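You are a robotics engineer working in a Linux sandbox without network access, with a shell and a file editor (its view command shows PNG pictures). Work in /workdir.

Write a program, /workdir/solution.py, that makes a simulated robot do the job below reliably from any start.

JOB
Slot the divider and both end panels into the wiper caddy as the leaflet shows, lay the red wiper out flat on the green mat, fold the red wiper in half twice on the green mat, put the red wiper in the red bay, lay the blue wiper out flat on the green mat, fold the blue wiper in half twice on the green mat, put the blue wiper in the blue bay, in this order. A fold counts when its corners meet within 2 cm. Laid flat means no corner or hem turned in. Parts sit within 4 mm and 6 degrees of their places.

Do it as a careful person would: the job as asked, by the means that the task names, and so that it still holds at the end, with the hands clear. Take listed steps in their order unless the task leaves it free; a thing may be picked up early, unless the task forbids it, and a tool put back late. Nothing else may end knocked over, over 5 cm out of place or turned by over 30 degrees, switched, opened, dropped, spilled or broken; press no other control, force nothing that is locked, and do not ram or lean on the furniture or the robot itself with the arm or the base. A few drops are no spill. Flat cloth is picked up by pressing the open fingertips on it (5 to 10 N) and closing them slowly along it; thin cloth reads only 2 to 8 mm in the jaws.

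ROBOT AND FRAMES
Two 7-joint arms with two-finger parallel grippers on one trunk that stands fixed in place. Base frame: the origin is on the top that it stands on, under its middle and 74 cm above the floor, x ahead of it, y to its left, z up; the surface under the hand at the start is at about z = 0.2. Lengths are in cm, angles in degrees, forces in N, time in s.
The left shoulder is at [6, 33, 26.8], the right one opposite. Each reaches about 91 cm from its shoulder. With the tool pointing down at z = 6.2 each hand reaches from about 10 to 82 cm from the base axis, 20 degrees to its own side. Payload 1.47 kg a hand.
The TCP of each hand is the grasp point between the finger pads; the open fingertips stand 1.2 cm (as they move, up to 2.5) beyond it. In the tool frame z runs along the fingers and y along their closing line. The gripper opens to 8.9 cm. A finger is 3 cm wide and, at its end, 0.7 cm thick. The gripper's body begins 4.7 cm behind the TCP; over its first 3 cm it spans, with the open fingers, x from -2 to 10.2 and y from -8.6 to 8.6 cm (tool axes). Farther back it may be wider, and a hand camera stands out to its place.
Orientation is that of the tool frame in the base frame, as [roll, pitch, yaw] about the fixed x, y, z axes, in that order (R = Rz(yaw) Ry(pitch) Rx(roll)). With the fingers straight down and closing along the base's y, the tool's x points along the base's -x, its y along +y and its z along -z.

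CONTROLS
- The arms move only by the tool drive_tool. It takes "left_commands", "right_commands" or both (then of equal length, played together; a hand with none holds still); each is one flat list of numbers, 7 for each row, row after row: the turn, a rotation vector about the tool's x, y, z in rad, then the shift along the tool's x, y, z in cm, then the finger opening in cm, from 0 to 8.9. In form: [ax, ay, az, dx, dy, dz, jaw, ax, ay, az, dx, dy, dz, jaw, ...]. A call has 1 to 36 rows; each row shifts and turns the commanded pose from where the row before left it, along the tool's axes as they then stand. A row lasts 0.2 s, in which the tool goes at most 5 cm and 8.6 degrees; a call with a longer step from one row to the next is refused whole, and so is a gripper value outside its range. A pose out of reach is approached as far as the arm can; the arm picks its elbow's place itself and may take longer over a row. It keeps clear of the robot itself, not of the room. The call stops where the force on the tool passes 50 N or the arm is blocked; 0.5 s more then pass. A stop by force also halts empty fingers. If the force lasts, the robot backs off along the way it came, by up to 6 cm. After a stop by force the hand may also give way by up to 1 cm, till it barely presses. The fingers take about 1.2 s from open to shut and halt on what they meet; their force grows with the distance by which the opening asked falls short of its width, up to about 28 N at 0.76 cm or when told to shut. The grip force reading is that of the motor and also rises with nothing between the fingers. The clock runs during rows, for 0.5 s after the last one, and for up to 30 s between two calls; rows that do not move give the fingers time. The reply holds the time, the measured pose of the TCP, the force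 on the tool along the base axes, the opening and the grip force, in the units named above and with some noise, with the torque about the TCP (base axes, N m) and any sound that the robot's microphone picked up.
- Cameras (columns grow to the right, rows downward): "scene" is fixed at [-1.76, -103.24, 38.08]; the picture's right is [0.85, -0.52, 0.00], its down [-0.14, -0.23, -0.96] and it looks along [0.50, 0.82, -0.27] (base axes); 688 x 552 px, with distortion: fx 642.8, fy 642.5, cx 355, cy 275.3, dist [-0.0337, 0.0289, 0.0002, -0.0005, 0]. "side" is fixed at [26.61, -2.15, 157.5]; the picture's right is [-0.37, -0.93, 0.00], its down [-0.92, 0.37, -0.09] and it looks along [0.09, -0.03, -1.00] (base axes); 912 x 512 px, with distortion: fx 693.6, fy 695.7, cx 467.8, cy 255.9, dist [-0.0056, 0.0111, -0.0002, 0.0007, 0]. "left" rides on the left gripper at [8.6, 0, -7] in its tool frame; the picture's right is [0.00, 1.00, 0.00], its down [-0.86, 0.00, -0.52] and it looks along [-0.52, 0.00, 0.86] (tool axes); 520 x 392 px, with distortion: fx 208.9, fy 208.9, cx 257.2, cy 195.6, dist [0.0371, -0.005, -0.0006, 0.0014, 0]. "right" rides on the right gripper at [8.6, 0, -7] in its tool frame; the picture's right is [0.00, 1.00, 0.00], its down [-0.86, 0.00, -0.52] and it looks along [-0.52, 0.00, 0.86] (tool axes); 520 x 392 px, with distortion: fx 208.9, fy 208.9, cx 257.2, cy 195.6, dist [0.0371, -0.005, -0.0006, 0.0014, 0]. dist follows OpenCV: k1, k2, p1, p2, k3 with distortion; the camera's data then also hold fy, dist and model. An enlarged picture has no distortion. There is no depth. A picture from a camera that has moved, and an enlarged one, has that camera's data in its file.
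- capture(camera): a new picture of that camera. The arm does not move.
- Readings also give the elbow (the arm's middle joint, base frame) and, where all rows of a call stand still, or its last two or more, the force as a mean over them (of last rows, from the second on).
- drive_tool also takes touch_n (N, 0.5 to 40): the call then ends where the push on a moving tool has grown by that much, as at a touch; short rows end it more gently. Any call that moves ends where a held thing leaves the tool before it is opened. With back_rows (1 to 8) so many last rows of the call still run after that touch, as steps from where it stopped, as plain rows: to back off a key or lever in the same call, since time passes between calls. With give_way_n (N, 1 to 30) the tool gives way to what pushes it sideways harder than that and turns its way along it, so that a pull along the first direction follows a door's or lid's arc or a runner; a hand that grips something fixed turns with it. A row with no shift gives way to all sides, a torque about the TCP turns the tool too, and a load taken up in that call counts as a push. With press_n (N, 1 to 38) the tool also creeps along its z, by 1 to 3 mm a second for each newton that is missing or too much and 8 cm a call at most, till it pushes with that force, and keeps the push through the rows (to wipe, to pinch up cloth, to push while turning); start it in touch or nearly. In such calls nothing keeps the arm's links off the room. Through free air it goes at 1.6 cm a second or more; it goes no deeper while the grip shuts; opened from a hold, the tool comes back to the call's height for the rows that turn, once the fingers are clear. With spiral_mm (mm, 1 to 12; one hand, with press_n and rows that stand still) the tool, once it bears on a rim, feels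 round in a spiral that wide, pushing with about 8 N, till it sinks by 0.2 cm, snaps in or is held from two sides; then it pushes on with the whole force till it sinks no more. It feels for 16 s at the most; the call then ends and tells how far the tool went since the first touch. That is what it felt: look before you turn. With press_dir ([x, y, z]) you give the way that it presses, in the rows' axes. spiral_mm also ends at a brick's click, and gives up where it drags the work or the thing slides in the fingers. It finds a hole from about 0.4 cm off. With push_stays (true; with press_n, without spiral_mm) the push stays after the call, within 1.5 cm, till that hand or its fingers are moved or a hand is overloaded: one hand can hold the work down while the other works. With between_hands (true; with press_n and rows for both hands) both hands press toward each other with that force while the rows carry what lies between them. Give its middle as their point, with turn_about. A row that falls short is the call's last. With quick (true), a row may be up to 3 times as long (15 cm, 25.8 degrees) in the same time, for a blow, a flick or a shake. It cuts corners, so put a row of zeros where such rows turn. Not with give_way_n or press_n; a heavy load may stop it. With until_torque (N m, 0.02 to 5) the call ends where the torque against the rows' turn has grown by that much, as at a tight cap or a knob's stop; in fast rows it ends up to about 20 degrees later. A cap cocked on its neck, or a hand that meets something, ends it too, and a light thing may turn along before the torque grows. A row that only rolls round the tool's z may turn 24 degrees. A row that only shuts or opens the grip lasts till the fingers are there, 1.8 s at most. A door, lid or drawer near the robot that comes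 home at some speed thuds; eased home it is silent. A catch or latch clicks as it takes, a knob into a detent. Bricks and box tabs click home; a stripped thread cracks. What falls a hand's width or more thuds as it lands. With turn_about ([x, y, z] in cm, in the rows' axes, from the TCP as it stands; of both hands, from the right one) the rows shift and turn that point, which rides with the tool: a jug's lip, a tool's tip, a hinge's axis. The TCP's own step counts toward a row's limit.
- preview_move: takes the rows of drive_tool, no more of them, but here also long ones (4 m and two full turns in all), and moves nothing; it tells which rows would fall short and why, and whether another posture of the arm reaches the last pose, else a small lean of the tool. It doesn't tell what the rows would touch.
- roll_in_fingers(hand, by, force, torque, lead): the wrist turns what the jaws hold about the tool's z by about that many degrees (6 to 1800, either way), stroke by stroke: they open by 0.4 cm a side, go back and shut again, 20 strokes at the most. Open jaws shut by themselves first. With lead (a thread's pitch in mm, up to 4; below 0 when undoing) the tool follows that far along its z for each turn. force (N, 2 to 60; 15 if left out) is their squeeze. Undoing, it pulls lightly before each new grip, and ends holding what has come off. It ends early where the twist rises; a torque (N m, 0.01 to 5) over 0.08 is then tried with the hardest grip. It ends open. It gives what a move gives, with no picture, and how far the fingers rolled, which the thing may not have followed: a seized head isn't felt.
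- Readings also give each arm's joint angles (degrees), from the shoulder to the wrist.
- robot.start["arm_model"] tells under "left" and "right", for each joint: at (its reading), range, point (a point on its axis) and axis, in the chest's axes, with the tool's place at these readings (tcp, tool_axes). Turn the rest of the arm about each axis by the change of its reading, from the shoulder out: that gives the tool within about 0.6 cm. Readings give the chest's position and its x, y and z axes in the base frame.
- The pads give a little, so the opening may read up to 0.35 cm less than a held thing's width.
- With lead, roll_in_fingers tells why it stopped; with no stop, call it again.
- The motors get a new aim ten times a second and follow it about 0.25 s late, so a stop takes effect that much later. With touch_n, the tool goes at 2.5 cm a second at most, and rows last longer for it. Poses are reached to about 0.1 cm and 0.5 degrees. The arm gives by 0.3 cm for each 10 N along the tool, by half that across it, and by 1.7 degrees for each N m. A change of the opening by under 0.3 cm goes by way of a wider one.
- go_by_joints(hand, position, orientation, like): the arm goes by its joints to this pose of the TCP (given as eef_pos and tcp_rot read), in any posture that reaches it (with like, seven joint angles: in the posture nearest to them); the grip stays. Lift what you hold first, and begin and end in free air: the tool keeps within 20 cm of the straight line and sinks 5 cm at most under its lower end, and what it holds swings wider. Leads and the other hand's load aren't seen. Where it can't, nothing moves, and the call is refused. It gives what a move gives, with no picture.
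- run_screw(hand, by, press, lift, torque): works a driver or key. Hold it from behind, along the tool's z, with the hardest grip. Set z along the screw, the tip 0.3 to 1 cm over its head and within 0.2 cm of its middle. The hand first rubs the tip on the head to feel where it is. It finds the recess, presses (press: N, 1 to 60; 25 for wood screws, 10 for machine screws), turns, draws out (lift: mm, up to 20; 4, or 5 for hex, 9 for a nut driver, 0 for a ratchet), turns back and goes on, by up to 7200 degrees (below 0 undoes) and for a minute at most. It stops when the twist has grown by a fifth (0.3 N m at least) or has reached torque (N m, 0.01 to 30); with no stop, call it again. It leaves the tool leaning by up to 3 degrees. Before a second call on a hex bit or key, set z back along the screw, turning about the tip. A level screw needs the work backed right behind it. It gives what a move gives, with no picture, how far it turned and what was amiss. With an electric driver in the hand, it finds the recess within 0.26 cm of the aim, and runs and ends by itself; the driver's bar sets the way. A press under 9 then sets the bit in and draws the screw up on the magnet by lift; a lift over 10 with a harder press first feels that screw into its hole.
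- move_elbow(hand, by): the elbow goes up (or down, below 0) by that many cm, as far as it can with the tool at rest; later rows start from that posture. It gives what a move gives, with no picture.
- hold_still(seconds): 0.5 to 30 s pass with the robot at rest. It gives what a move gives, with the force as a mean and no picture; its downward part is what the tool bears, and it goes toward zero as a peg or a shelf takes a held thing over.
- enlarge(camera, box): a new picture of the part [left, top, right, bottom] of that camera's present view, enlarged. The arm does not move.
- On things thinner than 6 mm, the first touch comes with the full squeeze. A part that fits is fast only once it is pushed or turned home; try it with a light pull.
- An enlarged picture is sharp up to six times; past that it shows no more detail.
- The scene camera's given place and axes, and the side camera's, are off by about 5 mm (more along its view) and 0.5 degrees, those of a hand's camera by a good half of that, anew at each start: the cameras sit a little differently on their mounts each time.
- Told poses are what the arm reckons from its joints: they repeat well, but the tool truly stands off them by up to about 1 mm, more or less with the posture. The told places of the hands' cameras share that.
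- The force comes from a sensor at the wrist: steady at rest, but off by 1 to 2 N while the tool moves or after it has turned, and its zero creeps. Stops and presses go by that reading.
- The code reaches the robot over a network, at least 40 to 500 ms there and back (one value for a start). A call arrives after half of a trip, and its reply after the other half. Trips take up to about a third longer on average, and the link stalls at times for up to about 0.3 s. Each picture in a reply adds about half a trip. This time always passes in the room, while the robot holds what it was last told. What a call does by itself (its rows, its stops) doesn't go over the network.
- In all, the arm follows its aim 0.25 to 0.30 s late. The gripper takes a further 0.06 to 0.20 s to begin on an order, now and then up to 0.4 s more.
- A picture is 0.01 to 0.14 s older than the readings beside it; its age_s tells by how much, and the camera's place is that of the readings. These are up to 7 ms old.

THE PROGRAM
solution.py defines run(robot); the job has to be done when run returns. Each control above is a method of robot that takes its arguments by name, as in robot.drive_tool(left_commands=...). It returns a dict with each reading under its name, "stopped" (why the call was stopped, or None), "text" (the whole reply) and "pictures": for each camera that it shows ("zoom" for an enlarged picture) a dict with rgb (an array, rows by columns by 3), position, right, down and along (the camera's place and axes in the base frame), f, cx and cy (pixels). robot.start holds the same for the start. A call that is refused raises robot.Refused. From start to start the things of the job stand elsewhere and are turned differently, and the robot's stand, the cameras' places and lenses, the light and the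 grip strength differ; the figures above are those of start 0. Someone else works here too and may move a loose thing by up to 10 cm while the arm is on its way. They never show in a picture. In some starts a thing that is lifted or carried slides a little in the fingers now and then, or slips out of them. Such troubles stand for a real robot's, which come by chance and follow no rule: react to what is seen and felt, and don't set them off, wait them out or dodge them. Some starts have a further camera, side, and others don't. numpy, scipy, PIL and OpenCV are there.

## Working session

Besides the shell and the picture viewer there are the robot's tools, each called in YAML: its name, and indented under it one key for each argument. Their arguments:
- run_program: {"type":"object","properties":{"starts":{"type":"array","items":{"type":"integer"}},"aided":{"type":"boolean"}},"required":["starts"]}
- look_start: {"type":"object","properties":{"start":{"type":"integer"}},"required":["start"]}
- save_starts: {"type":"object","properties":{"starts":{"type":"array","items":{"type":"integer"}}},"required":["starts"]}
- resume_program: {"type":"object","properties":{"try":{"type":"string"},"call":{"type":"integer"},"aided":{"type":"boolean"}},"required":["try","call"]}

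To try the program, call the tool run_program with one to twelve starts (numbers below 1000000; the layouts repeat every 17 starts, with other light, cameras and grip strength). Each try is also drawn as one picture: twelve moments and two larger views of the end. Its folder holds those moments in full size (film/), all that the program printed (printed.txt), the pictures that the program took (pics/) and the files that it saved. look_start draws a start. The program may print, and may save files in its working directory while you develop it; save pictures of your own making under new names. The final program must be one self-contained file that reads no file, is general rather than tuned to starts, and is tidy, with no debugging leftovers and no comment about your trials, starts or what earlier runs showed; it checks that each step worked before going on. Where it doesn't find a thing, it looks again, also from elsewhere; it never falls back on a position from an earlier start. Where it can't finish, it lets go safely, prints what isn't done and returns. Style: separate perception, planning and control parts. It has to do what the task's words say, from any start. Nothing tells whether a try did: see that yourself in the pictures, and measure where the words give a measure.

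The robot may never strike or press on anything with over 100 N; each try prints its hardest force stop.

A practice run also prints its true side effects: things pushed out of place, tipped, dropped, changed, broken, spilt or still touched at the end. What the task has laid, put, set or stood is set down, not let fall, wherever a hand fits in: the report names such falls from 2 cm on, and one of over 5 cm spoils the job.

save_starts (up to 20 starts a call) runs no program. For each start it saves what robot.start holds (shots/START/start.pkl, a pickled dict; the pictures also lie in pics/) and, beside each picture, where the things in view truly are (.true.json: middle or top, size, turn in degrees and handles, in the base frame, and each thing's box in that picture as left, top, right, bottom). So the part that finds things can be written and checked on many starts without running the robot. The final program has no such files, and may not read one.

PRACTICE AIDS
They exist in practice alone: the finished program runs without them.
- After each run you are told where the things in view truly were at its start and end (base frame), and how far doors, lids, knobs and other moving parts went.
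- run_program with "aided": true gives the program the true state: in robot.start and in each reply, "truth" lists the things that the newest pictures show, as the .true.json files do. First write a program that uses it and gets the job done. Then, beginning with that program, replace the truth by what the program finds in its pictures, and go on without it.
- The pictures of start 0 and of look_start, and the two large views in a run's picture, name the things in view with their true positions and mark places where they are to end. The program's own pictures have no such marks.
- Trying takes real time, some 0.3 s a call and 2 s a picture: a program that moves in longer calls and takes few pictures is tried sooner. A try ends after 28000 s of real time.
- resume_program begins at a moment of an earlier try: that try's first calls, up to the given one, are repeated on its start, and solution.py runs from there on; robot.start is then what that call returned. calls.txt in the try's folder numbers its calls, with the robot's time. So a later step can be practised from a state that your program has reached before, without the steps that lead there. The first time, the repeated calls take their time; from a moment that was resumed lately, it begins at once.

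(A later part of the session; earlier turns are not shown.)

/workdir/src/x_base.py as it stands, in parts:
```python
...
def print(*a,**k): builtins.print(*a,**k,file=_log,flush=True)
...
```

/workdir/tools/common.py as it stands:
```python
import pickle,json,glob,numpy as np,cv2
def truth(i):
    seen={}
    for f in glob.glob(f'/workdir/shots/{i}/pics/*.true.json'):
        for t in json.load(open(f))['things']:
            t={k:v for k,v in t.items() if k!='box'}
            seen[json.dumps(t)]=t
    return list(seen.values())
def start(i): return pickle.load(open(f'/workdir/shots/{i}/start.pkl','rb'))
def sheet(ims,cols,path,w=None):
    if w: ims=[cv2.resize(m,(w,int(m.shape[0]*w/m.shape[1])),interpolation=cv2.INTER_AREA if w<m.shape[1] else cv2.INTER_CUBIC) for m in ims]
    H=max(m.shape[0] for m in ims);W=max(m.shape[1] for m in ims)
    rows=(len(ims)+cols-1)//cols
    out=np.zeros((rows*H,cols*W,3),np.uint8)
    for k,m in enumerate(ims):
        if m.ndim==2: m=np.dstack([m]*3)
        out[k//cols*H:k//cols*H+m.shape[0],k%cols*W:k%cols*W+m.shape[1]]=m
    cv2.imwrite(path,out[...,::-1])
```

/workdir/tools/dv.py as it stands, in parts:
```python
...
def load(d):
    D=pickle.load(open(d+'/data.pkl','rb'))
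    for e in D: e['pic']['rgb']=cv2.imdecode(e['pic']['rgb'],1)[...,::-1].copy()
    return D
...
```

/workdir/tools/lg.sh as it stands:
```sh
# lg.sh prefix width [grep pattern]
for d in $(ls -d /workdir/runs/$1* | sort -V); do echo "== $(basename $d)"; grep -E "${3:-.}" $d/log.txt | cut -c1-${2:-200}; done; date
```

View /workdir/v/b.png

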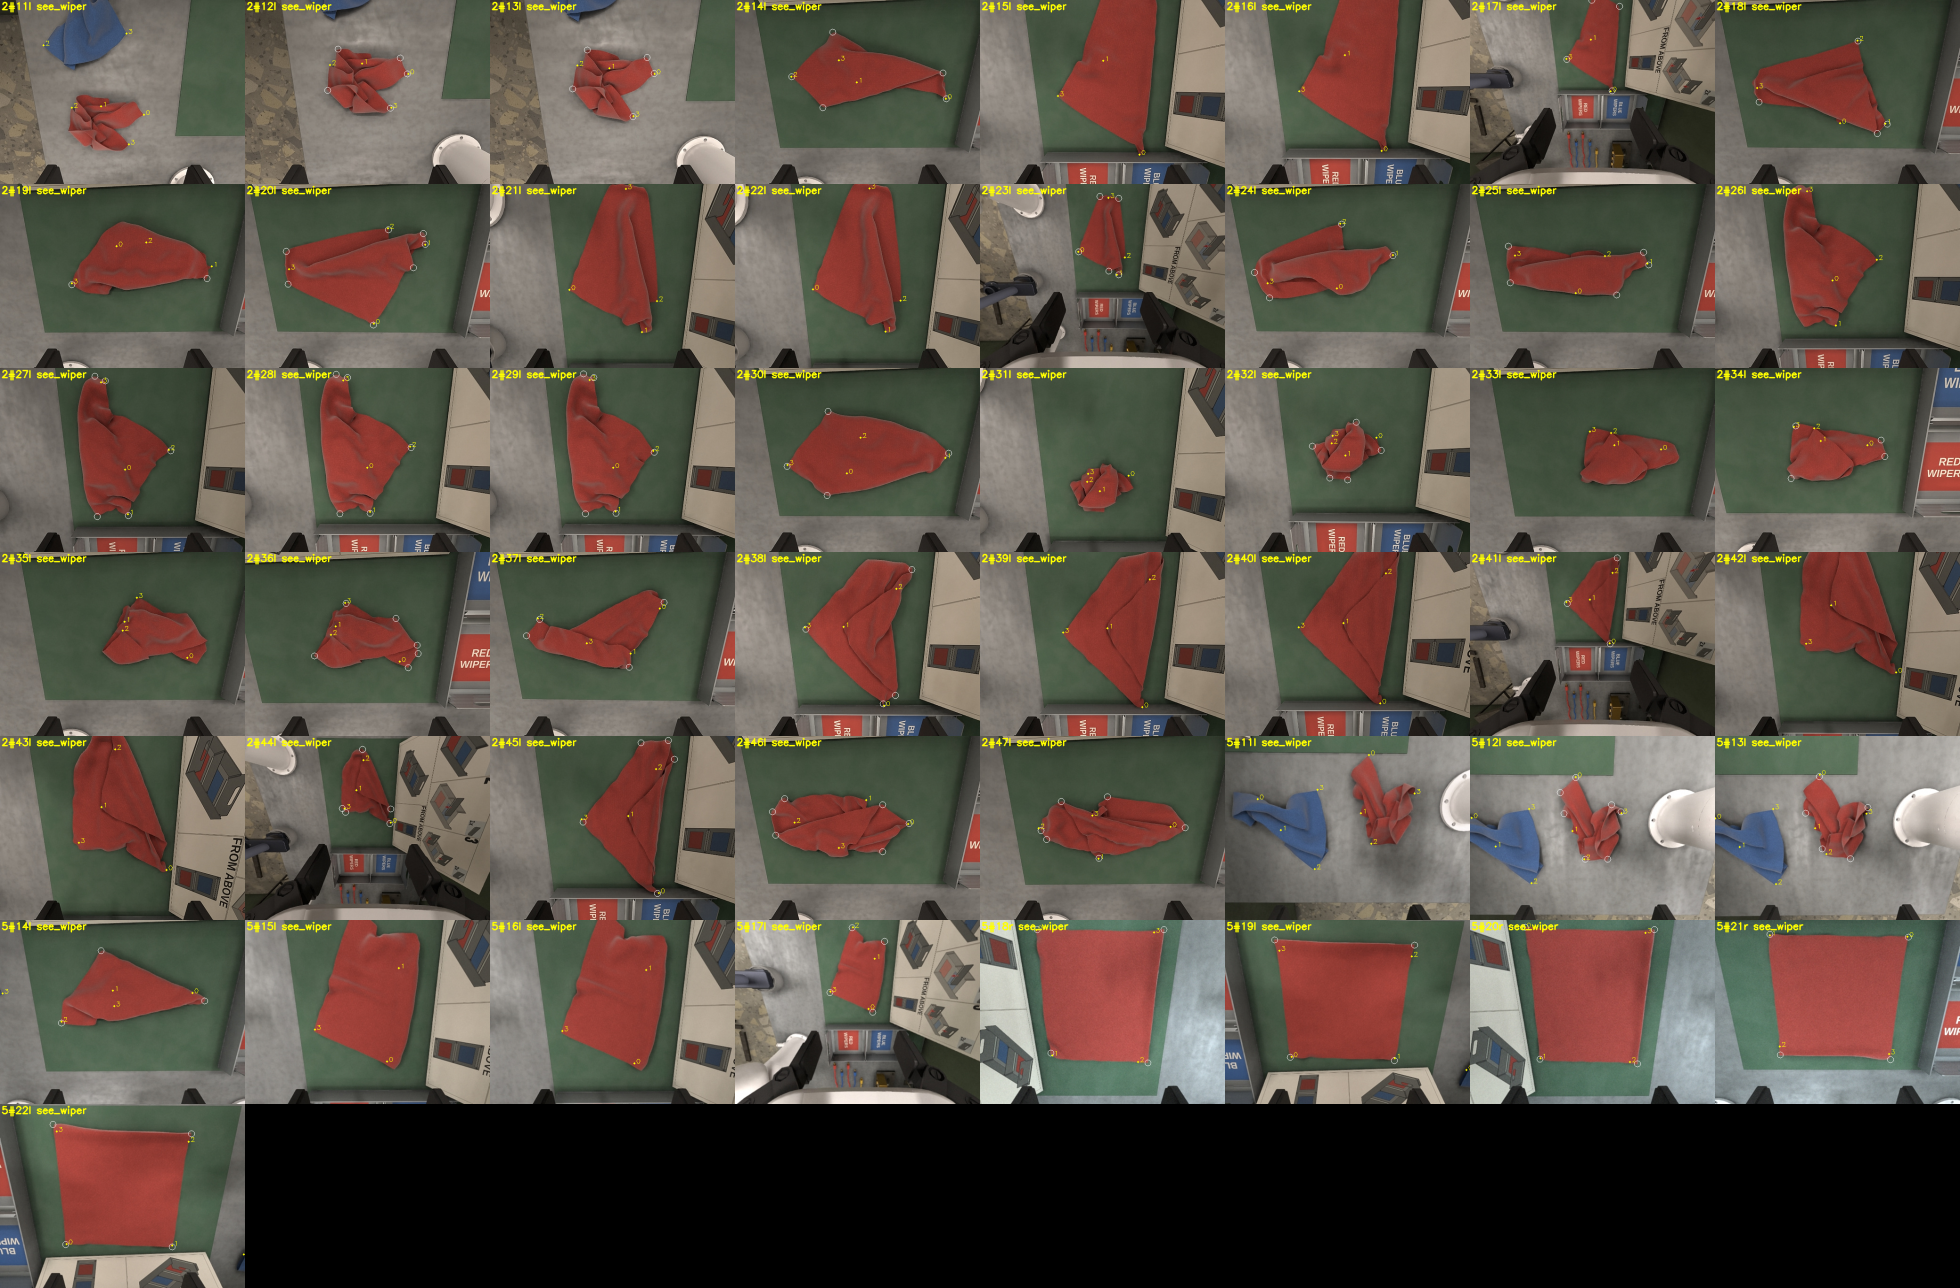

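View /workdir/v/a.png

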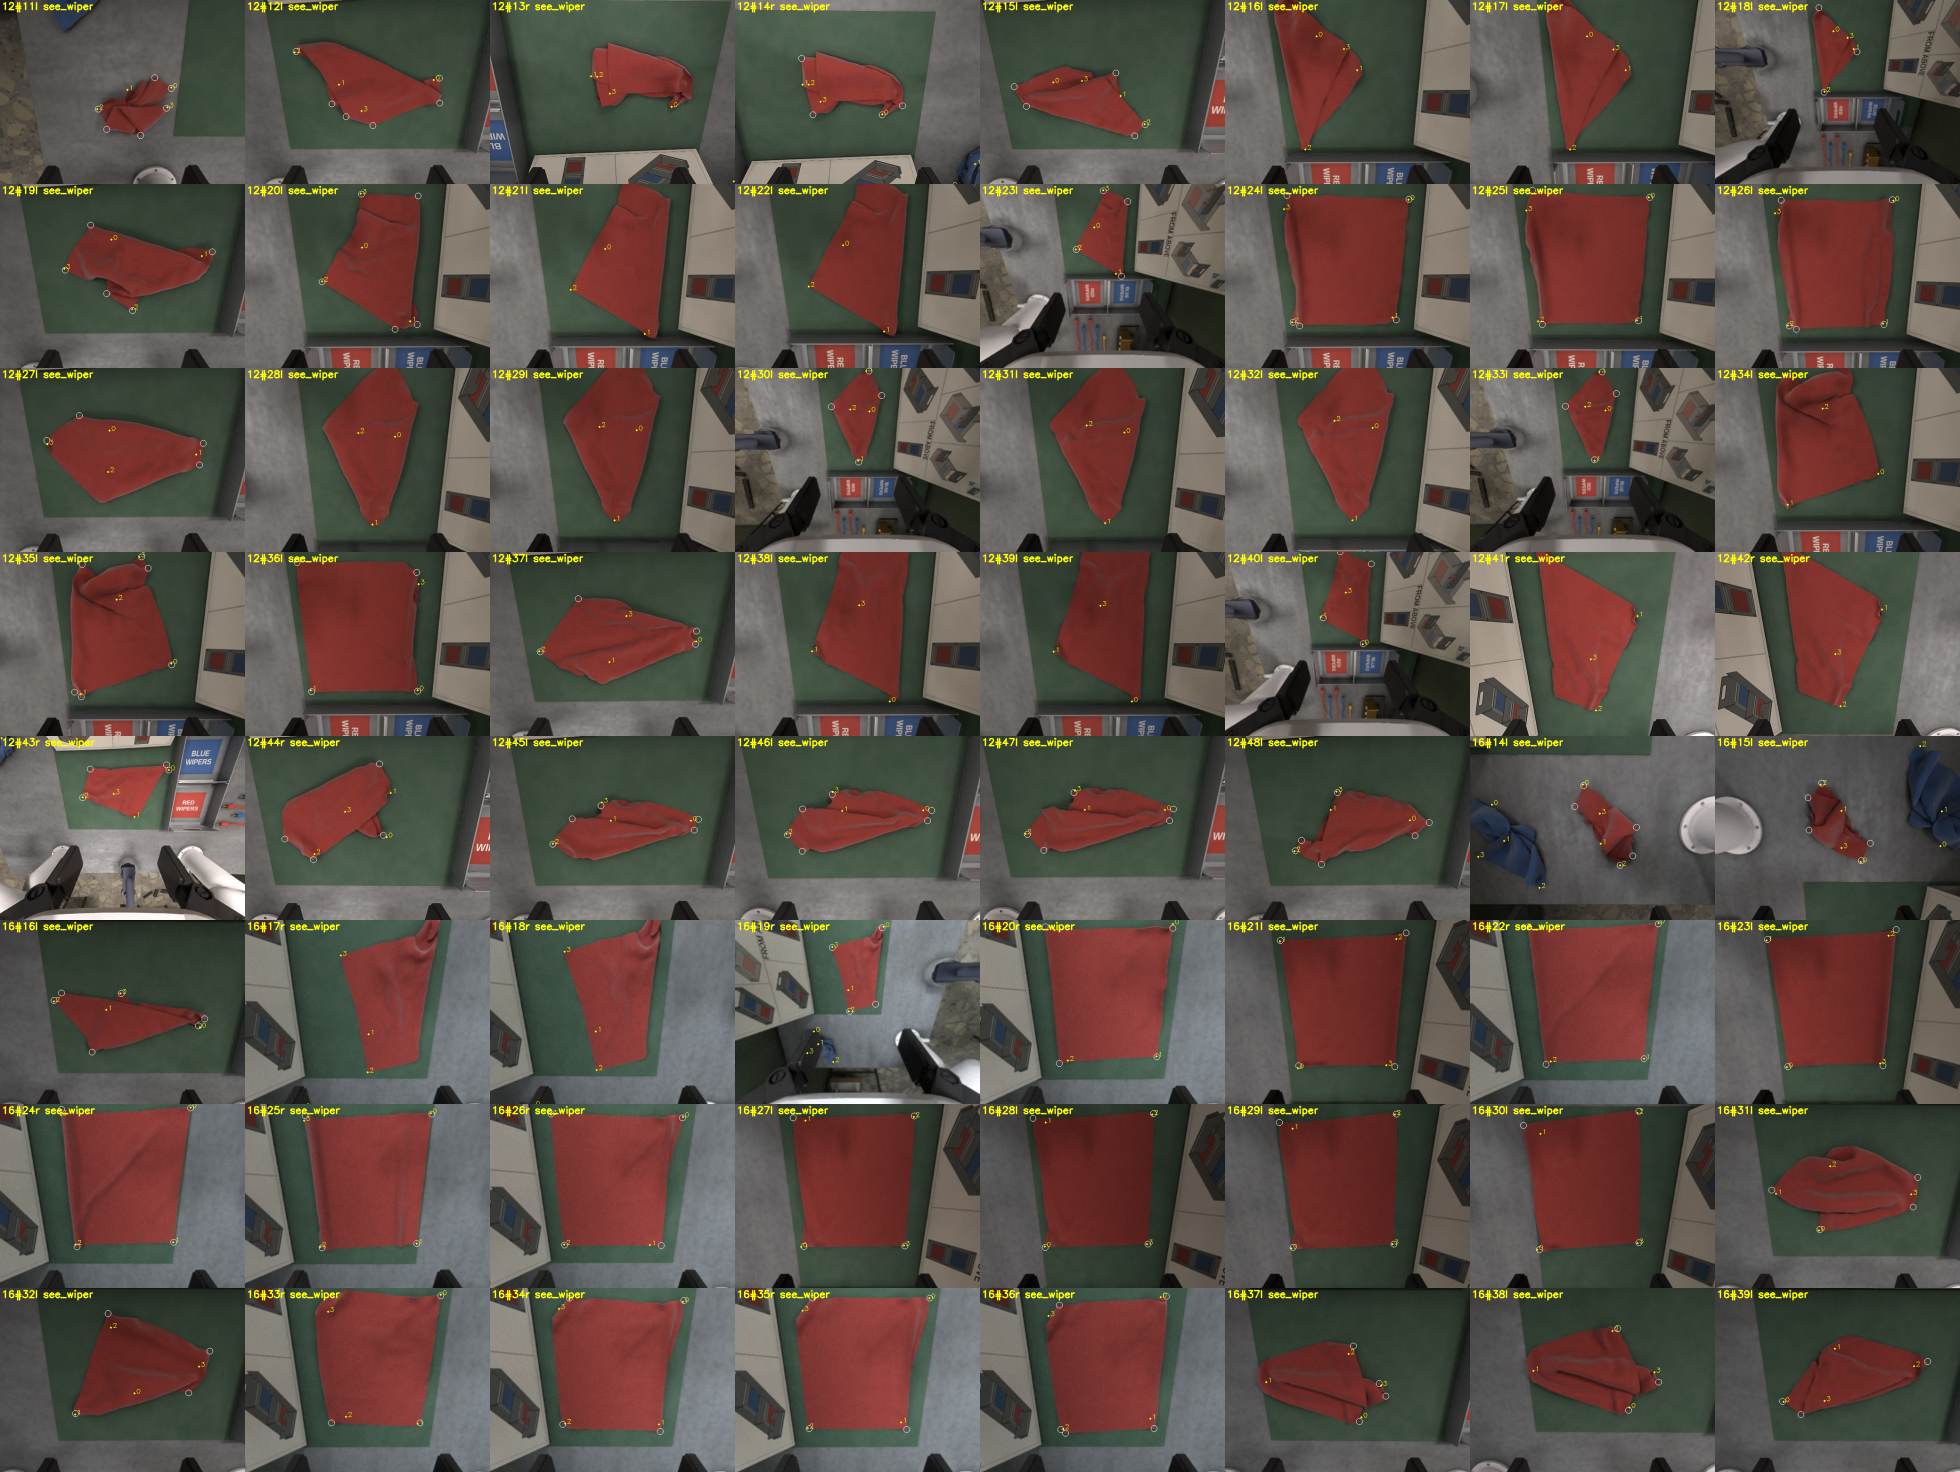

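```bash
cd /workdir; sh tools/lg.sh 025_start16 175 | sed -n '/#19/,/#37/p' | grep -v 'TROUBLE\|preview' | sed 's/ open [TF].*hems/ hems/; s/, 0\.[0-9]\]/]/g'; sh tools/lg.sh 025_start5 175 | sed -n '/#17/,/#22/p' | grep -v 'TROUBLE\|preview' | sed 's/ open [TF].*hems/ hems/; s/, 0\.[0-9]\]/]/g'; python tools/dv.py 3 640 025_start16:20,24,25,26 025_start5:18 025_start12:24
```

```text
 298.6   see_wiper #19 r cover 0.562 dent 1.5 short [3.7, 4.9, 6.6, 8.0] hems [(0.6, 0.1,
         TRUE [[23.8, -15.7], [37.0, 7.0], [37.0, 17.1], [42.9, -9.3]] open 0.57 top 3.2 sides [26.3, 10.1, 27.1, 20.1] max 35.4
 301.7   hem_plan lean 15 dir 1 way [[-20.8, 30.0], [-20.8, 27.0], [-16.8, 24.6], [6.6, 6.5], [9.6, 3.2]]
 301.7 > spread red 15 1
 313.4   pinch {'left': 0.28, 'right': 0.28}
 320.7   tauten 24.3
 339.2   see_wiper #20 r cover 0.897 dent 0.4 short [1.1, 1.5, 1.4, 1.6] hems [(1.3, 1.8, 2
         TRUE [[24.3, -14.4, 1.6], [23.8, 12.5], [46.4, 13.5], [47.0, -14.0]] open 0.89 top 1.7 sides [26.9, 22.6, 27.5, 22.7] max 35.6
 339.2 > tug
 356.6   see_wiper #21 l cover 0.917 dent 0.4 short [1.3, 1.4, 1.3, 1.0] hems [(0.9, 0.2, 0
         TRUE [[24.2, -14.4, 1.5], [22.7, 13.1], [46.4, 13.6], [46.9, -13.9]] open 0.89 top 1.7 sides [27.6, 23.7, 27.5, 22.7] max 36.3
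 356.6 > tug
 373.6   see_wiper #22 r cover 0.912 dent 0.5 short [1.1, 1.4, 1.4, 1.4] hems [(0.7, 0.1, 0
         TRUE [[23.3, -14.8], [22.7, 12.9], [46.4, 13.6], [46.9, -13.9]] open 0.91 top 1.7 sides [27.7, 23.7, 27.5, 23.6] max 36.6
 373.6 > tug
 390.8   see_wiper #23 l cover 0.925 dent 0.7 short [1.4, 1.7, 1.1] hems [(0.9, 0.2, 0
         TRUE [[23.0, -14.6], [21.5, 13.1], [46.2, 13.9], [47.0, -13.6]] open 0.91 top 2.6 sides [27.7, 24.7, 27.5, 24.0] max 36.9
 390.8 > tug
 407.9   see_wiper #24 r cover 0.907 dent 1.0 short [1.1, 1.6, 1.6, 1.6] hems [(0.7, 0.0, 
         TRUE [[21.7, -14.9], [21.5, 12.8], [46.4, 13.6], [46.9, -13.6]] open 0.91 top 2.6 sides [27.7, 24.9, 27.2, 25.2] max 37.7
 411.1   hem_plan lean 0 dir -1 way [[14.8, 30.0], [14.8, 27.0], [10.8, 24.6], [-8.2, 6.5], [-11.2, 3.2]]
 411.1 > spread red 0 -1
 421.8       ! stopped in row 3 (right hand): the held thing left the tool; the commanded pose is now the measured one
 423.2 > let_go
 436.3   see_wiper #25 r cover 0.902 dent 0.6 short [1.1, 1.3, 1.7, 1.8] hems [(0.9, 0.1, 
         TRUE [[21.7, -14.3], [21.4, 13.1], [46.4, 14.0], [46.9, -13.2]] open 0.91 top 2.3 sides [27.4, 25.0, 27.2, 25.2] max 37.6
 439.4   hem_plan lean 0 dir -1 way [[14.8, 30.0], [14.8, 27.0], [10.8, 24.6], [-8.2, 6.5], [-11.2, 3.2]]
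 439.4 > spread red 0 -1
 452.3   pinch {'left': 0.25, 'right': 0.25}
 459.0   tauten 23.7
 476.6   see_wiper #26 r cover 0.910 dent 1.4 short [0.6, 0.7, 1.2, 1.5] hems [(1.3, 0.1, 0
         TRUE [[23.5, -13.5], [27.7, 13.7], [49.8, 13.7], [49.7, -13.8]] open 0.91 top 2.4 sides [27.5, 22.1, 27.5, 26.2] max 37.8
 476.6 > tug
 493.7   see_wiper #27 l cover 0.920 dent 1.0 short [0.6, 0.7, 1.5, 1.6] hems [(1.2, 0.2, 0
         TRUE [[22.7, -13.1], [26.5, 14.1], [48.3, 14.9], [49.2, -12.6]] open 0.92 top 2.3 sides [27.5, 21.8, 27.5, 26.5] max 37.9
 493.7 > tug
 506.4   see_wiper #28 l cover 0.909 dent 1.2 short [0.5, 0.7, 1.6, 1.8] hems [(1.1, 0.3, 0
         TRUE [[22.0, -12.3], [25.2, 14.6], [46.6, 16.1], [48.4, -11.4]] open 0.91 top 2.1 sides [27.1, 21.5, 27.6, 26.4] max 37.6
 506.4 > tug
 519.3   see_wiper #29 l cover 0.902 dent 0.9 short [0.6, 0.8, 1.9, 2.1] hems [(1.1, 0.4, 0
         TRUE [[21.3, -11.7], [24.6, 14.7], [45.3, 17.1], [47.6, -10.4]] open 0.9 top 2.2 sides [26.6, 20.8, 27.6, 26.3] max 37.5
 519.3 > tug
 532.8   see_wiper #30 l cover 0.895 dent 0.7 short [0.7, 1.1, 1.8, 2.2] hems [(1.1, 0.4,
         TRUE [[21.0, -11.3], [24.2, 14.4], [44.0, 18.1], [46.8, -9.3]] open 0.88 top 2.5 sides [25.9, 20.1, 27.5, 25.9] max 37.3
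 532.8 > draw_out red 1
 545.8   pinch {'left': 0.25}
 566.2   see_wiper #31 l cover 0.530 dent 7.1 short [9.5, 11.1, 8.1, 9.5] hems [(5.0, 0.3,
         TRUE [[28.3, 6.6], [37.0, 16.2], [42.8, 3.6], [37.0, -15.2]] open 0.53 top 4.5 sides [13.0, 13.9, 19.7, 23.5] max 31.4
 566.2 > draw_out red 1
 578.9   pinch {'left': 0.31}
 599.7   see_wiper #32 l cover 0.547 dent 1.6 short [10.6, 7.8, 5.9, 2.2] hems [(3.7, 3.9,
         TRUE [[33.6, -1.0], [28.8, 13.2, 2.0], [47.1, 4.3], [39.5, -15.2, 1.0]] open 0.54 top 3.5 sides [15.1, 20.4, 20.9, 15.4] max 30.4
 603.7   hem_plan lean 15 dir 1 way [[-20.8, 30.0], [-20.8, 27.0], [-16.8, 24.6], [6.6, 6.5], [9.6, 3.2]]
 603.7 > spread red 15 1
 616.6   pinch {'left': 0.2, 'right': 0.2}
 623.9   tauten 19.7
 642.4   see_wiper #33 r cover 0.856 dent 2.8 short [2.6, 3.1, 2.5, 3.0] hems [(2.3, 0.8, 
         TRUE [[23.4, -14.2], [25.1, 12.1, 1.2], [42.9, 10.5], [45.4, -11.4]] open 0.84 top 1.8 sides [26.4, 17.9, 22.1, 22.2] max 31.5
 646.4   hem_plan lean 0 dir -1 way [[14.8, 30.0], [14.8, 27.0], [10.8, 24.6], [-8.2, 6.5], [-11.2, 3.2]]
 646.4 > spread red 0 -1
 659.3   pinch {'left': 0.28, 'right': 0.25}
 666.2   tauten 23.2
 684.0   see_wiper #34 r cover 0.903 dent 1.6 short [1.3, 2.6, 1.4, 1.6] hems [(1.5, 2.0, 
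         TRUE [[23.4, -13.2], [25.3, 12.6], [49.1, 12.5], [48.2, -11.7]] open 0.89 top 2.8 sides [25.9, 23.8, 24.2, 24.8] max 36.3
 687.2   hem_plan lean 0 dir -1 way [[14.8, 30.0], [14.8, 27.0], [10.8, 24.6], [-8.2, 6.5], [-11.2, 3.2]]
 687.2 > spread red 0 -1
 699.8   pinch {'left': 0.25, 'right': 0.25}
 706.3   tauten 24.9
 724.5   see_wiper #35 r cover 0.915 dent 3.1 short [1.8, 2.8, 1.0, 1.8] hems [(1.4, 2.4, 
         TRUE [[23.1, -13.9], [26.1, 12.0], [49.9, 13.6], [48.4, -11.7]] open 0.92 top 2.6 sides [26.1, 23.9, 25.3, 25.4] max 38.4
 727.8   hem_plan None
 727.8   hem_plan lean 0 dir -1 way [[14.8, 30.0], [14.8, 27.0], [10.8, 24.6], [-8.2, 6.5], [-11.2, 3.2]]
 727.8 > spread red 0 -1
 740.6   pinch {'left': 0.45, 'right': 0.25}
 747.2   tauten 24.5
 765.2   see_wiper #36 r cover 0.884 dent 1.5 short [2.0, 3.2, 1.7, 2.2] hems 
         TRUE [[26.2, -13.9], [25.5, 11.1], [47.6, 13.9], [48.5, -10.6]] open 0.88 top 2.0 sides [25.0, 22.3, 24.5, 22.5] max 35.1
 765.2 > draw_out red 2
 782.5   pinch {'left': 0.28}
 803.2   see_wiper #37 l cover 0.459 dent 7.9 short [9.6, 8.7, 10.8, 10.2] hems []
 234.3   see_wiper #17 l cover 0.679 dent 2.3 short [3.8, 2.1, 7.4, 5.8] hems [(1.5, 0.4, 
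         TRUE [[42.4, -13.1, 1.5], [44.1, 8.1], [35.1, 18.4], [24.6, -5.2]] open 0.68 top 2.5 sides [21.3, 13.7, 25.8, 19.5] max 32.4
 237.8   hem_plan lean 0 dir -1 way [[14.4, 30.0], [14.4, 27.0], [10.4, 24.6], [-7.9, 6.5], [-10.9, 3.2]]
 237.8 > spread red 0 -1
 250.8   pinch {'left': 0.29, 'right': 0.29}
 259.2   tauten 24.3
 277.7   see_wiper #18 r cover 0.899 dent 0.7 short [1.5, 1.2, 1.8, 1.3] hems [(1.2, 2.6, 2
         TRUE [[49.8, -13.8], [49.1, 12.2], [27.3, 13.9], [26.5, -13.6]] open 0.88 top 1.6 sides [26.0, 21.9, 27.5, 23.3] max 35.7
 277.7 > tug
 300.9   see_wiper #19 l cover 0.919 dent 0.4 short [1.3, 1.3, 1.1, 1.2] hems [(1.3, 2.0, 1
         TRUE [[49.8, -13.8], [50.2, 12.9], [27.3, 14.0], [26.5, -13.6]] open 0.89 top 1.7 sides [26.7, 22.9, 27.6, 23.3] max 35.8
 300.9 > tug
 322.4   see_wiper #20 r cover 0.914 dent 0.4 short [1.2, 0.9, 1.5, 1.3] hems [(0.8, 0.1, 0
         TRUE [[50.3, -14.4], [50.2, 12.9], [27.3, 13.9], [26.5, -13.6]] open 0.91 top 1.7 sides [27.3, 22.9, 27.5, 23.8] max 36.5
 322.4 > tug
 336.0   see_wiper #21 r cover 0.920 dent 0.6 short [0.8, 0.8, 1.2, 1.2] hems [(0.8, 0.2, 0
         TRUE [[50.1, -14.4], [50.2, 12.9], [27.3, 13.7], [25.5, -13.7]] open 0.93 top 1.6 sides [27.3, 22.9, 27.5, 24.6] max 36.3
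 336.0 > tug
 353.7   see_wiper #22 l cover 0.932 dent 0.6 short [0.8, 0.7, 1.0, 1.2] hems [(1.0, 0.4, 0
6
```

View /workdir/v/a.png

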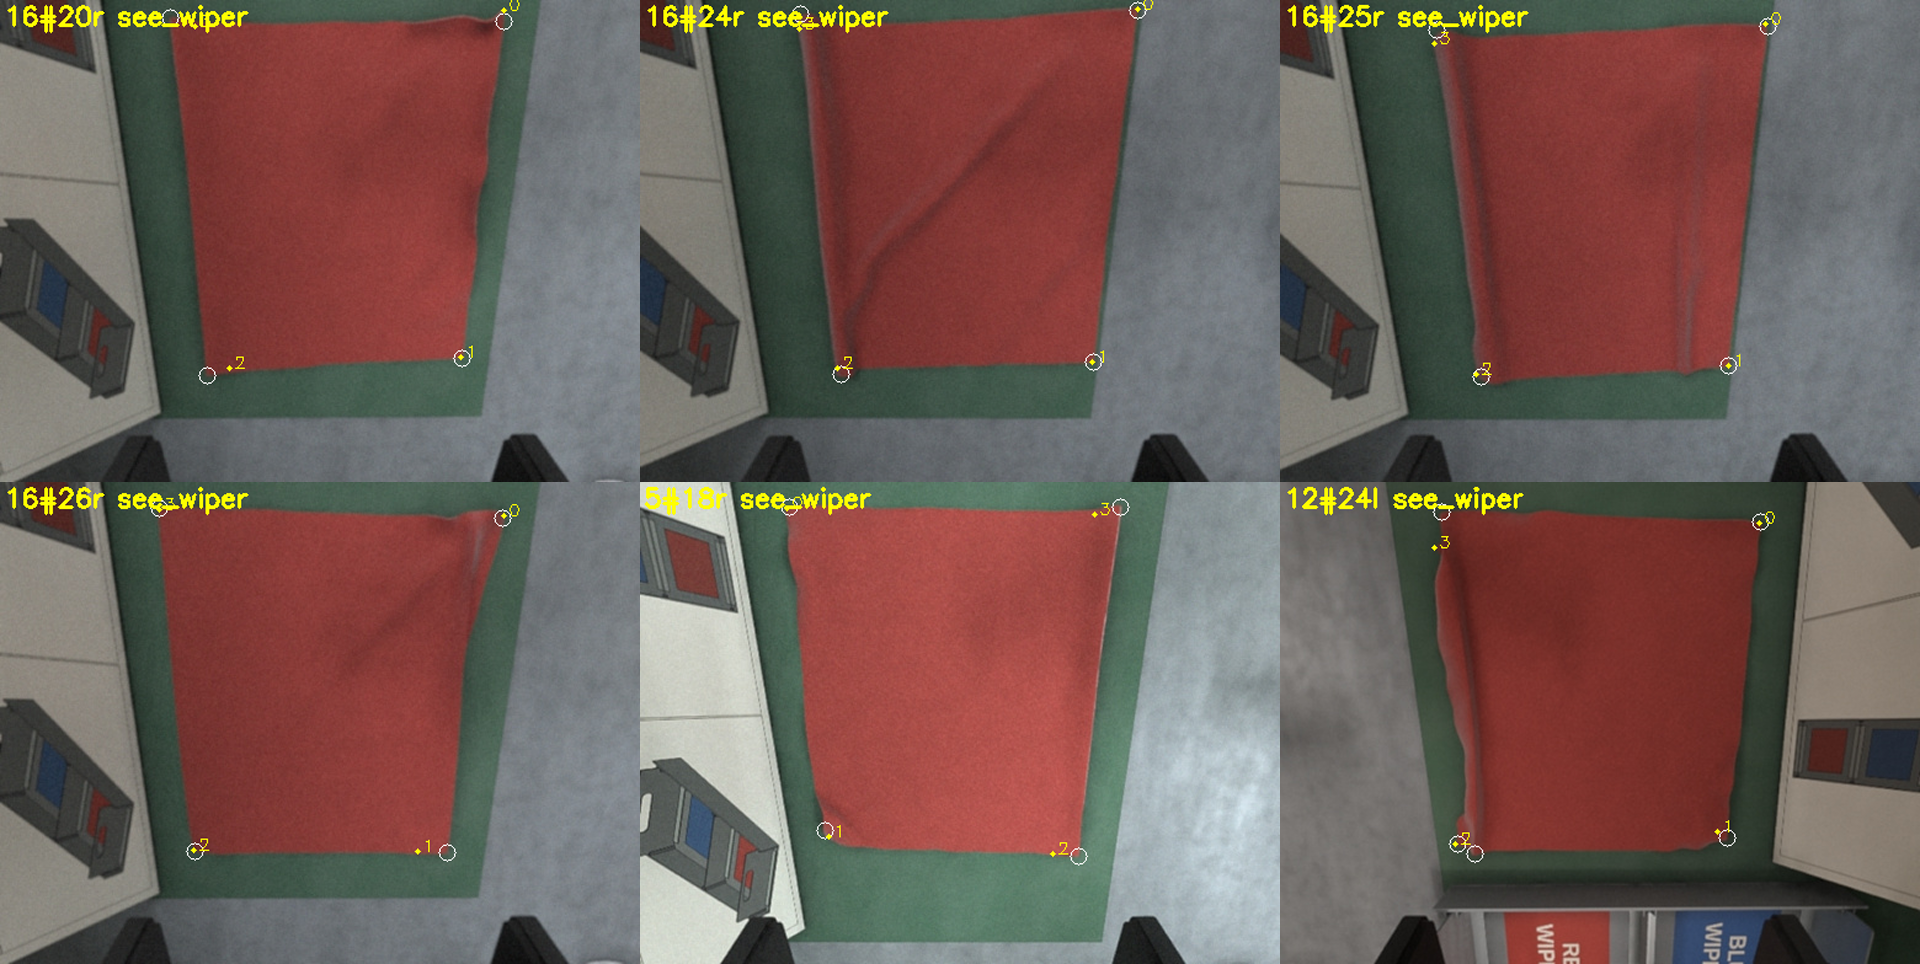

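```bash
cd /workdir; python tools/dv.py 3 640 025_start16:33,34,35,36 025_start12:26,36; ls runs/025_start0; ls runs | tail -15; grep -il 'drop\|fell' runs/025_start*/*.txt | head
```

```text
6
calls.txt
data.pkl
film
film.png
log.txt
pics
printed.txt
solution.py
020_start0
021_start0
022_start0
025_start0
025_start1
025_start12
025_start14
025_start16
025_start2
025_start4
025_start5
025_start6
025_start7
025_start8
025_start9
```

View /workdir/v/a.png

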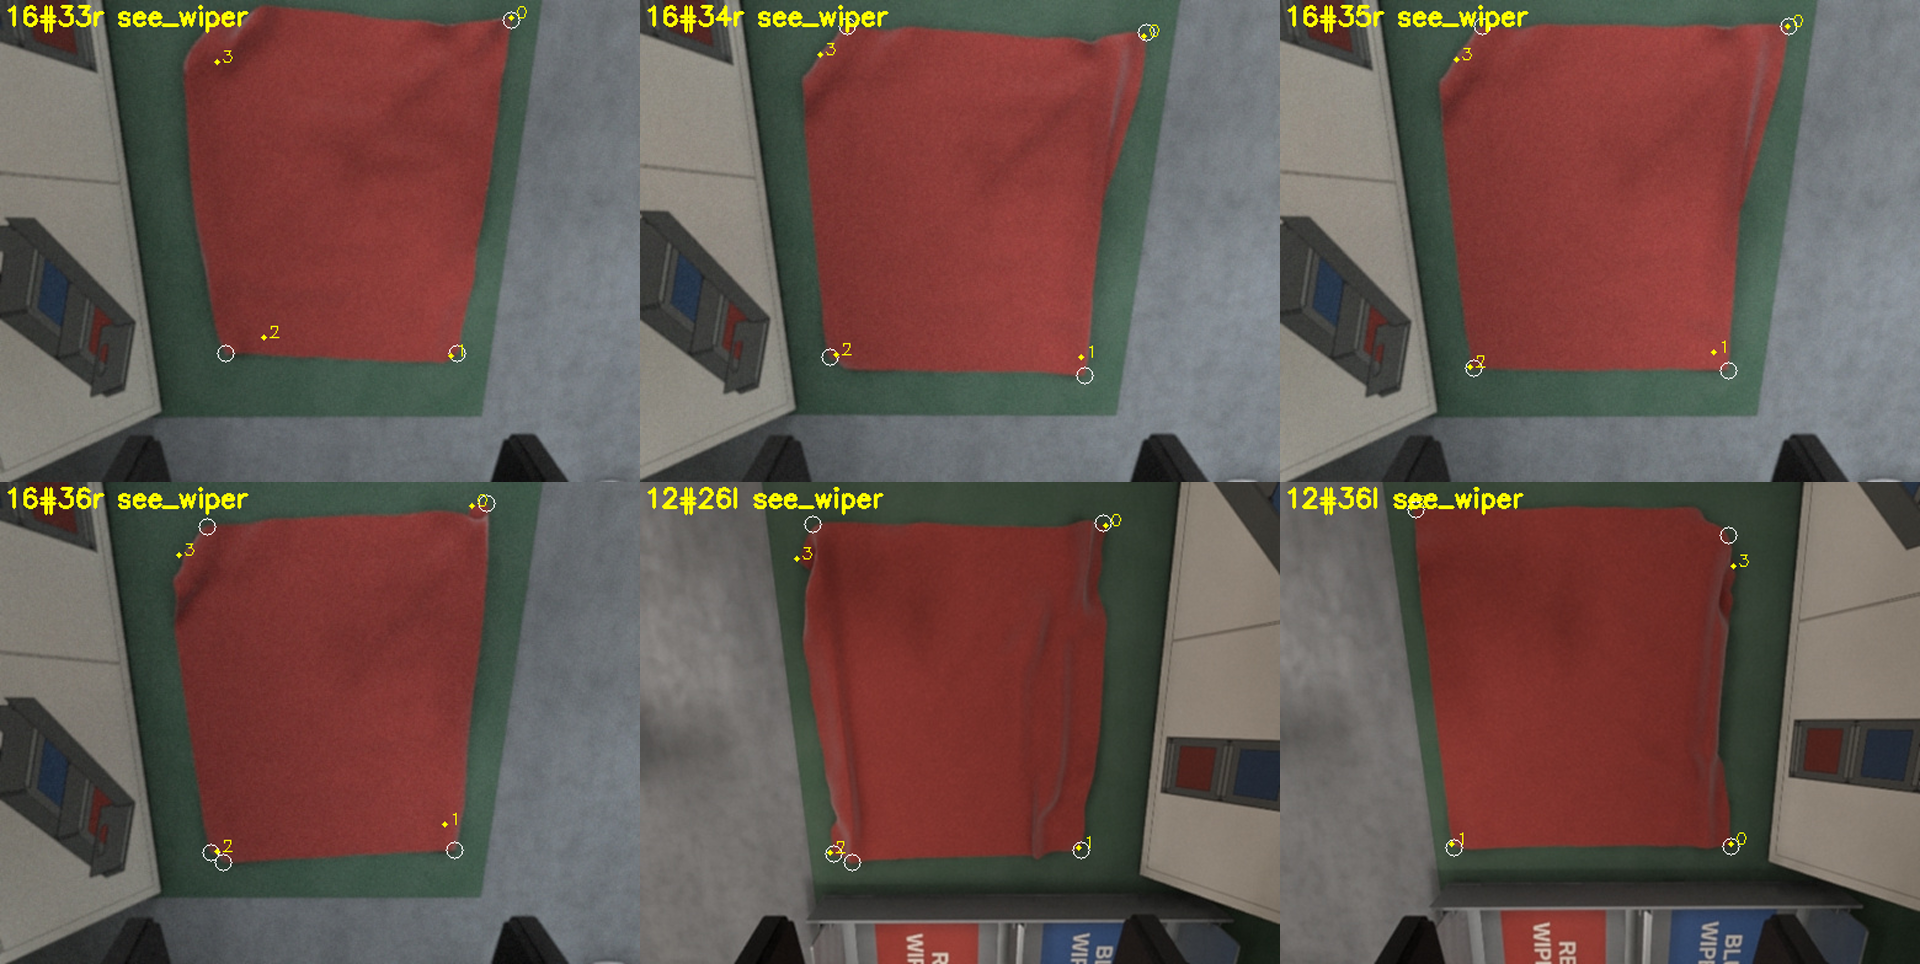

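```bash
cd /workdir; grep -n -A14 'def pinch\|def release\|def iron' src/x_base.py | head -70; cat exp/e16.py; python - <<'E'
import sys; sys.path[:0]=['tools']
from dv import *
D=load('runs/025_start0'); print({(e['pic']['rgb'].shape, round(e['pic']['f'])) for e in D}); print(D[20]['truth'][0] if isinstance(D[20]['truth'],list) else D[20]['truth'].keys()); print([t for t in D[23]['truth'] if 'wiper' in t['name'] and 'own_corners' in t])
E
sed -n '/ 12[0-9]\.[0-9]/p' runs/025_start0/calls.txt | head -12 | cut -c1-200
```

```text
79:def pinch(g,poses,w=3,z0=3.8,zc=2.9):
80-    g.move(**{h:P(*p[:2],z0,p[2],jaw=w) for h,p in poses.items()},speed=3)
81-    g.move(**{h:P(*p[:2],zc,p[2],jaw=w) for h,p in poses.items()},rows=2)
82-    g.move(**{h:g.rel(h) for h in poses},rows=3,press_n=7); g.show('pressed')
83-    g.move(**{h:g.rel(h,jaw=0,dz=-.01) for h in poses},rows=1,press_n=7); g.show('shut')
84-def sweep(g,E,w=3.5,depth=2.3,r0=4,r1=8,F=7,n=8,keep=1.0):
85-    # E: hand -> (edge point, inward unit vector, yaw)
86-    def pose(h,c,z,roll,jaw):
87-        p,m,yaw=E[h]; t=np.array([m[1],-m[0]])*roll; q=p+m*(c-2.45*np.sin(np.radians(roll)))
88-        return P(*q,z,yaw,*t,jaw=jaw)
89-    c0=depth-w/2
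90-    g.move(**{h:pose(h,c0,5,r0,w) for h in E},speed=3); g.move(**{h:pose(h,c0,2.9,r0,w) for h in E},rows=3)
91-    g.move(**{h:g.rel(h) for h in E},rows=3,press_n=F); g.show('pressed')
92-    g.move(**{h:pose(h,c0+keep*w/2,g.cmd[h][2],r1,0) for h in E},rows=n,press_n=F); g.show('shut')
93-def edge_pose(p,m,yaw,c,z,roll,jaw):
def run(robot):
    g=Rig(robot); C=cloth(g)[:,:2]; Z=np.zeros(2)
    e=un(C[0]+C[1]-C[2]-C[3]); m=np.array([e[1],-e[0]]); a=np.degrees(np.arctan2(m[1],m[0]))
    h='right'; g.move(right=P(30,-18,14,-180,jaw=5.5)); g.move(right=P(30,-18,14,a,jaw=5.5))
    E={h:(C[2]+2*m,e,a,Z)}; deep(g,E,h); p=g.cmd[h].copy()
    g.move(right=g.rel(h,dz=5,dy=1),speed=1.5); cloth(g); peek(g,h)
    p[2]=3.3; p[4:6]=0; g.move(right=p,speed=1.5); peek(g,h); spread(g,{h:-e},3.6); C=cloth(g)[:,:2]; peek(g,h)
    c=(C[0]+C[1])/2; top=C[1]@e-c@e
    Y={'left':0,'right':-180}; S={'left':-1,'right':1}; T={'left':Z,'right':lean(m,20)}
    g.move(left=P(28,20,14,0,jaw=5.5),right=P(44,-8,14,-180,jaw=3.2))
    E={'left':(c+2*m+top*e,-e,a,T['left']),'right':(c+12.9*m+top*e,-e,a-180,T['right'])}
    g.move(**{h:P(*E[h][0],12,E[h][2],*T[h],jaw=4.5) for h in Y})
    deep(g,E,'left','right')
    d=np.linalg.norm(g.cmd['left'][:2]-g.cmd['right'][:2])/2
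    path=lambda pts:{h:[P(35+S[h]*d,y,z,Y[h],0,20*(h=='right'),jaw=0) for y,z in pts] for h in Y}
    g.move(**path([(-2,10),(-3,24),(0,29.5),(12,29.5)]),speed=2); d=taut(g,1.5,1.)-.1; cloth(g,cam='scene'); zoom(g,'scene',[36,12,15],18)
    g.move(**path([(12,26.3),(8,24.3),(-3,21.3),(-13,12)]),speed=1.5); C=cloth(g)[:,:2]; g.cap('left')
    t=(C[2]+C[3])/2+[2,-4.5]
    g.move(**{h:[P(t[0]+(h=='right')*2*d,t[1]-a,z,Y[h],0,20*(h=='right'),jaw=0) for a,z in ((6,11.5),(2,8),(0,5),(0,3.5))] for h in Y},speed=1.5); g.show('over'); cloth(g); peek(g,'left')
    spread(g,{h:np.array([0,1.]) for h in Y},3.6); C=cloth(g)[:,:2]; zoom(g,'scene',[36,0,2],11); g.cap('left')
    g.move(left=P(25,30,25,0),right=pitched(30,-2,16,-180,20)); O=outline(g.cap('right'),[36,-2]); h='right'
    k=O[abs(O[:,0]-O[:,0].mean())<2]; b=np.array([(O[:,0].min()+O[:,0].max())/2,k[:,1].min()]); print('spine2',b,O.min(0),O.max(0))
    sweep2(g,{h:(b,np.array([0,1.]),-180,np.zeros(2))},w=5.2,depth=4)
    g.move(right=[P(b[0],b[1]+1,6,-180,jaw=0),P(32.6,-25,7,-180,jaw=0),P(32.6,-29,10.5,-180,jaw=0),P(32.6,-35,10.5,-180,jaw=0)],speed=1.5); cloth(g)
    g.move(right=[P(32.6,y,z,-180,jaw=0) for y,z in ((-42,9),(-45.5,7),(-45.8,4.6))],speed=1.2); g.show('in'); cloth(g)
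    g.move(right=g.rel(h,jaw=3,dy=-1.2),rows=4); g.move(right=g.rel(h,dz=14)); cloth(g)
    g.move(right=pitched(27,-41,18,-180,20)); g.cap(h)
{((392, 520, 3), 209), ((392, 520, 3), 327)}
{'name': 'caddy end panel', 'centre': [23.7, -41.0, 4.9], 'size': [17.8, 2.8, 8.5], 'yaw': -90.0, 'tilt': 0, 'foot_top_z': [0.6, 9.1]}
[{'name': 'red wiper', 'centre': [36.6, -1.1, 0.5], 'corners': [[22.8, -14.0, 0.3], [47.3, -15.0, 1.6], [48.8, 11.8, 0.3], [24.8, 13.5, 0.3]], 'top_z': 2.3, 'own_corners': [[22.8, -14.0, 0.3], [45.8, -14.6, 0.3], [48.8, 11.8, 0.3], [24.8, 13.5, 0.3]], 'lies_open': 0.87}, {'name': 'blue wiper', 'centre': [53.6, 26.9, 1.7], 'corners': [[41.1, 30.8, 1.8], [62.9, 21.3, 0.7], [63.9, 26.7, 1.2], [44.2, 37.1, 0.1]], 'top_z': 6.1, 'own_corners': [[60.3, 21.1, 0.1], [55.9, 27.6, 0.1], [44.2, 37.1, 0.1], [54.5, 22.0, 2.5]], 'lies_open': 0.24}]
79 120.5 s drive_tool
80 121.7 s drive_tool
81 127.2 s drive_tool
82 128.9 s drive_tool
```

```bash
cd /workdir; python tools/dv.py 4 480 025_start2:27,28,29,12 025_start0:34,35,36,22 025_start12:45,46,47 025_start5:22; sh tools/lg.sh 025_start2 200 | sed -n '/#27/,/#30/p' | grep -v 'TROUBLE' | sed 's/ open [TF].*tips/ tips/; s/hems.*//'; for r in 025_start2 025_start0; do awk '{print $2}' runs/$r/calls.txt | awk 'NR>1{printf "%.1f ", $1-p} {p=$1} END{print ""}' | cut -c300-700; done
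```

```text
12
 480.3   see_wiper #27 l cover 0.475 dent 3.1 short [9.9, 7.5, 7.7, 2.0] tips [(0.8, 8.0), (1.1, 1.1), (0.7, 0.7), (2.2, 0.9), (2.6, 1.6)] 
         TRUE [[34.9, 8.0, 0.9], [35.6, -2.6, 2.1], [44.5, 12.2, 1.5], [30.1, 25.1, 0.3]] open 0.47 top 3.9 sides [10.7, 17.3, 19.4, 17.8] max 28.3
 480.3 > draw_out red 4
 491.6       ! stopped in row 3 (left hand): the held thing left the tool; the commanded pose is now the measured one
 493.1 > let_go
 499.8   see_wiper #28 l cover 0.482 dent 2.7 short [10.0, 7.8, 7.7, 2.4] tips [(2.9, 3.2), (1.4, 7.9), (1.3, 1.1), (0.3, 0.5), (2.2, 0.9), (2.5, 1.6)] 
         TRUE [[34.9, 8.0, 0.9], [35.6, -2.6, 2.1], [44.5, 12.6, 1.0], [30.1, 25.1, 0.3]] open 0.48 top 3.9 sides [10.7, 17.6, 19.1, 17.8] max 28.3
 499.8 > draw_out red 4
 510.5       ! stopped in row 3 (left hand): the held thing left the tool; the commanded pose is now the measured one
 512.0 > let_go
 519.3   see_wiper #29 l cover 0.476 dent 10.8 short [9.7, 9.6, 11.7, 11.6] tips [(2.9, 1.7), (1.3, 7.9), (1.3, 1.0), (0.6, 0.5), (2.0, 0.9)] 
         TRUE [[34.9, 8.0, 0.8], [35.6, -2.5, 2.1], [44.0, 11.7, 0.8], [30.1, 25.1, 0.3]] open 0.47 top 3.8 sides [10.6, 16.5, 19.3, 17.8] max 28.2
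 519.3 > draw_out red 5
 533.2   pinch {'left': 0.24}
 554.5   see_wiper #30 l cover 0.567 dent 8.9 short [10.8, 11.3, 10.7, 10.3] tips [(2.2, 8.6), (1.0, 0.3), (2.9, 7.4), (1.3, 1.1)] 
 3.0 0.1 2.3 1.5 1.3 2.0 1.3 2.7 1.2 0.2 2.1 0.8 0.2 0.3 3.1 1.5 1.3 1.6 1.3 4.5 6.1 1.2 2.7 1.1 0.1 2.5 0.9 0.1 4.9 0.2 1.8 1.5 1.3 5.6 1.8 1.1 4.9 2.1 5.7 1.3 2.6 1.3 4.1 0.1 2.5 0.8 0.2 0.2 1.4 0.8 0.2 0.2 1.3 0.8 0.2 3.5 3.3 0.1 2.4 1.7 1.8 5.7 1.2 5.3 6.1 1.3 2.6 1.1 0.1 2.5 0.9 0.1 0.3 1.8 1.5 1.3 1.8 1.3 5.5 6.0 1.3 2.7 1.1 0.2 2.4 0.9 0.1 0.3 1.8 1.5 1.3 5.7 1.3 5.4 6.1 1.2 2.7 1.1 0.1 2.5 
 0.1 3.0 1.4 1.2 5.5 1.7 2.4 1.3 0.1 2.8 0.8 0.1 0.1 3.0 1.8 1.2 5.6 1.2 3.9 2.3 0.1 2.0 0.8 0.0 0.2 3.5 0.8 0.1 0.1 3.4 1.4 1.2 5.5 1.2 3.8 6.1 1.1 2.6 1.0 0.2 2.3 0.8 0.1 0.1 1.2 0.8 0.0 3.7 0.0 3.2 1.4 1.2 5.6 1.2 4.4 6.0 1.2 2.6 0.9 0.1 2.4 0.8 0.1 3.4 0.1 3.7 1.4 1.2 5.6 1.7 5.2 6.0 1.2 2.6 1.0 0.0 2.6 0.8 0.0 3.4 0.1 3.8 1.4 1.2 5.5 1.2 5.0 6.0 1.2 2.6 1.0 0.1 2.3 0.8 0.1 0.1 2.6 1.4 1.1 1.4 
```

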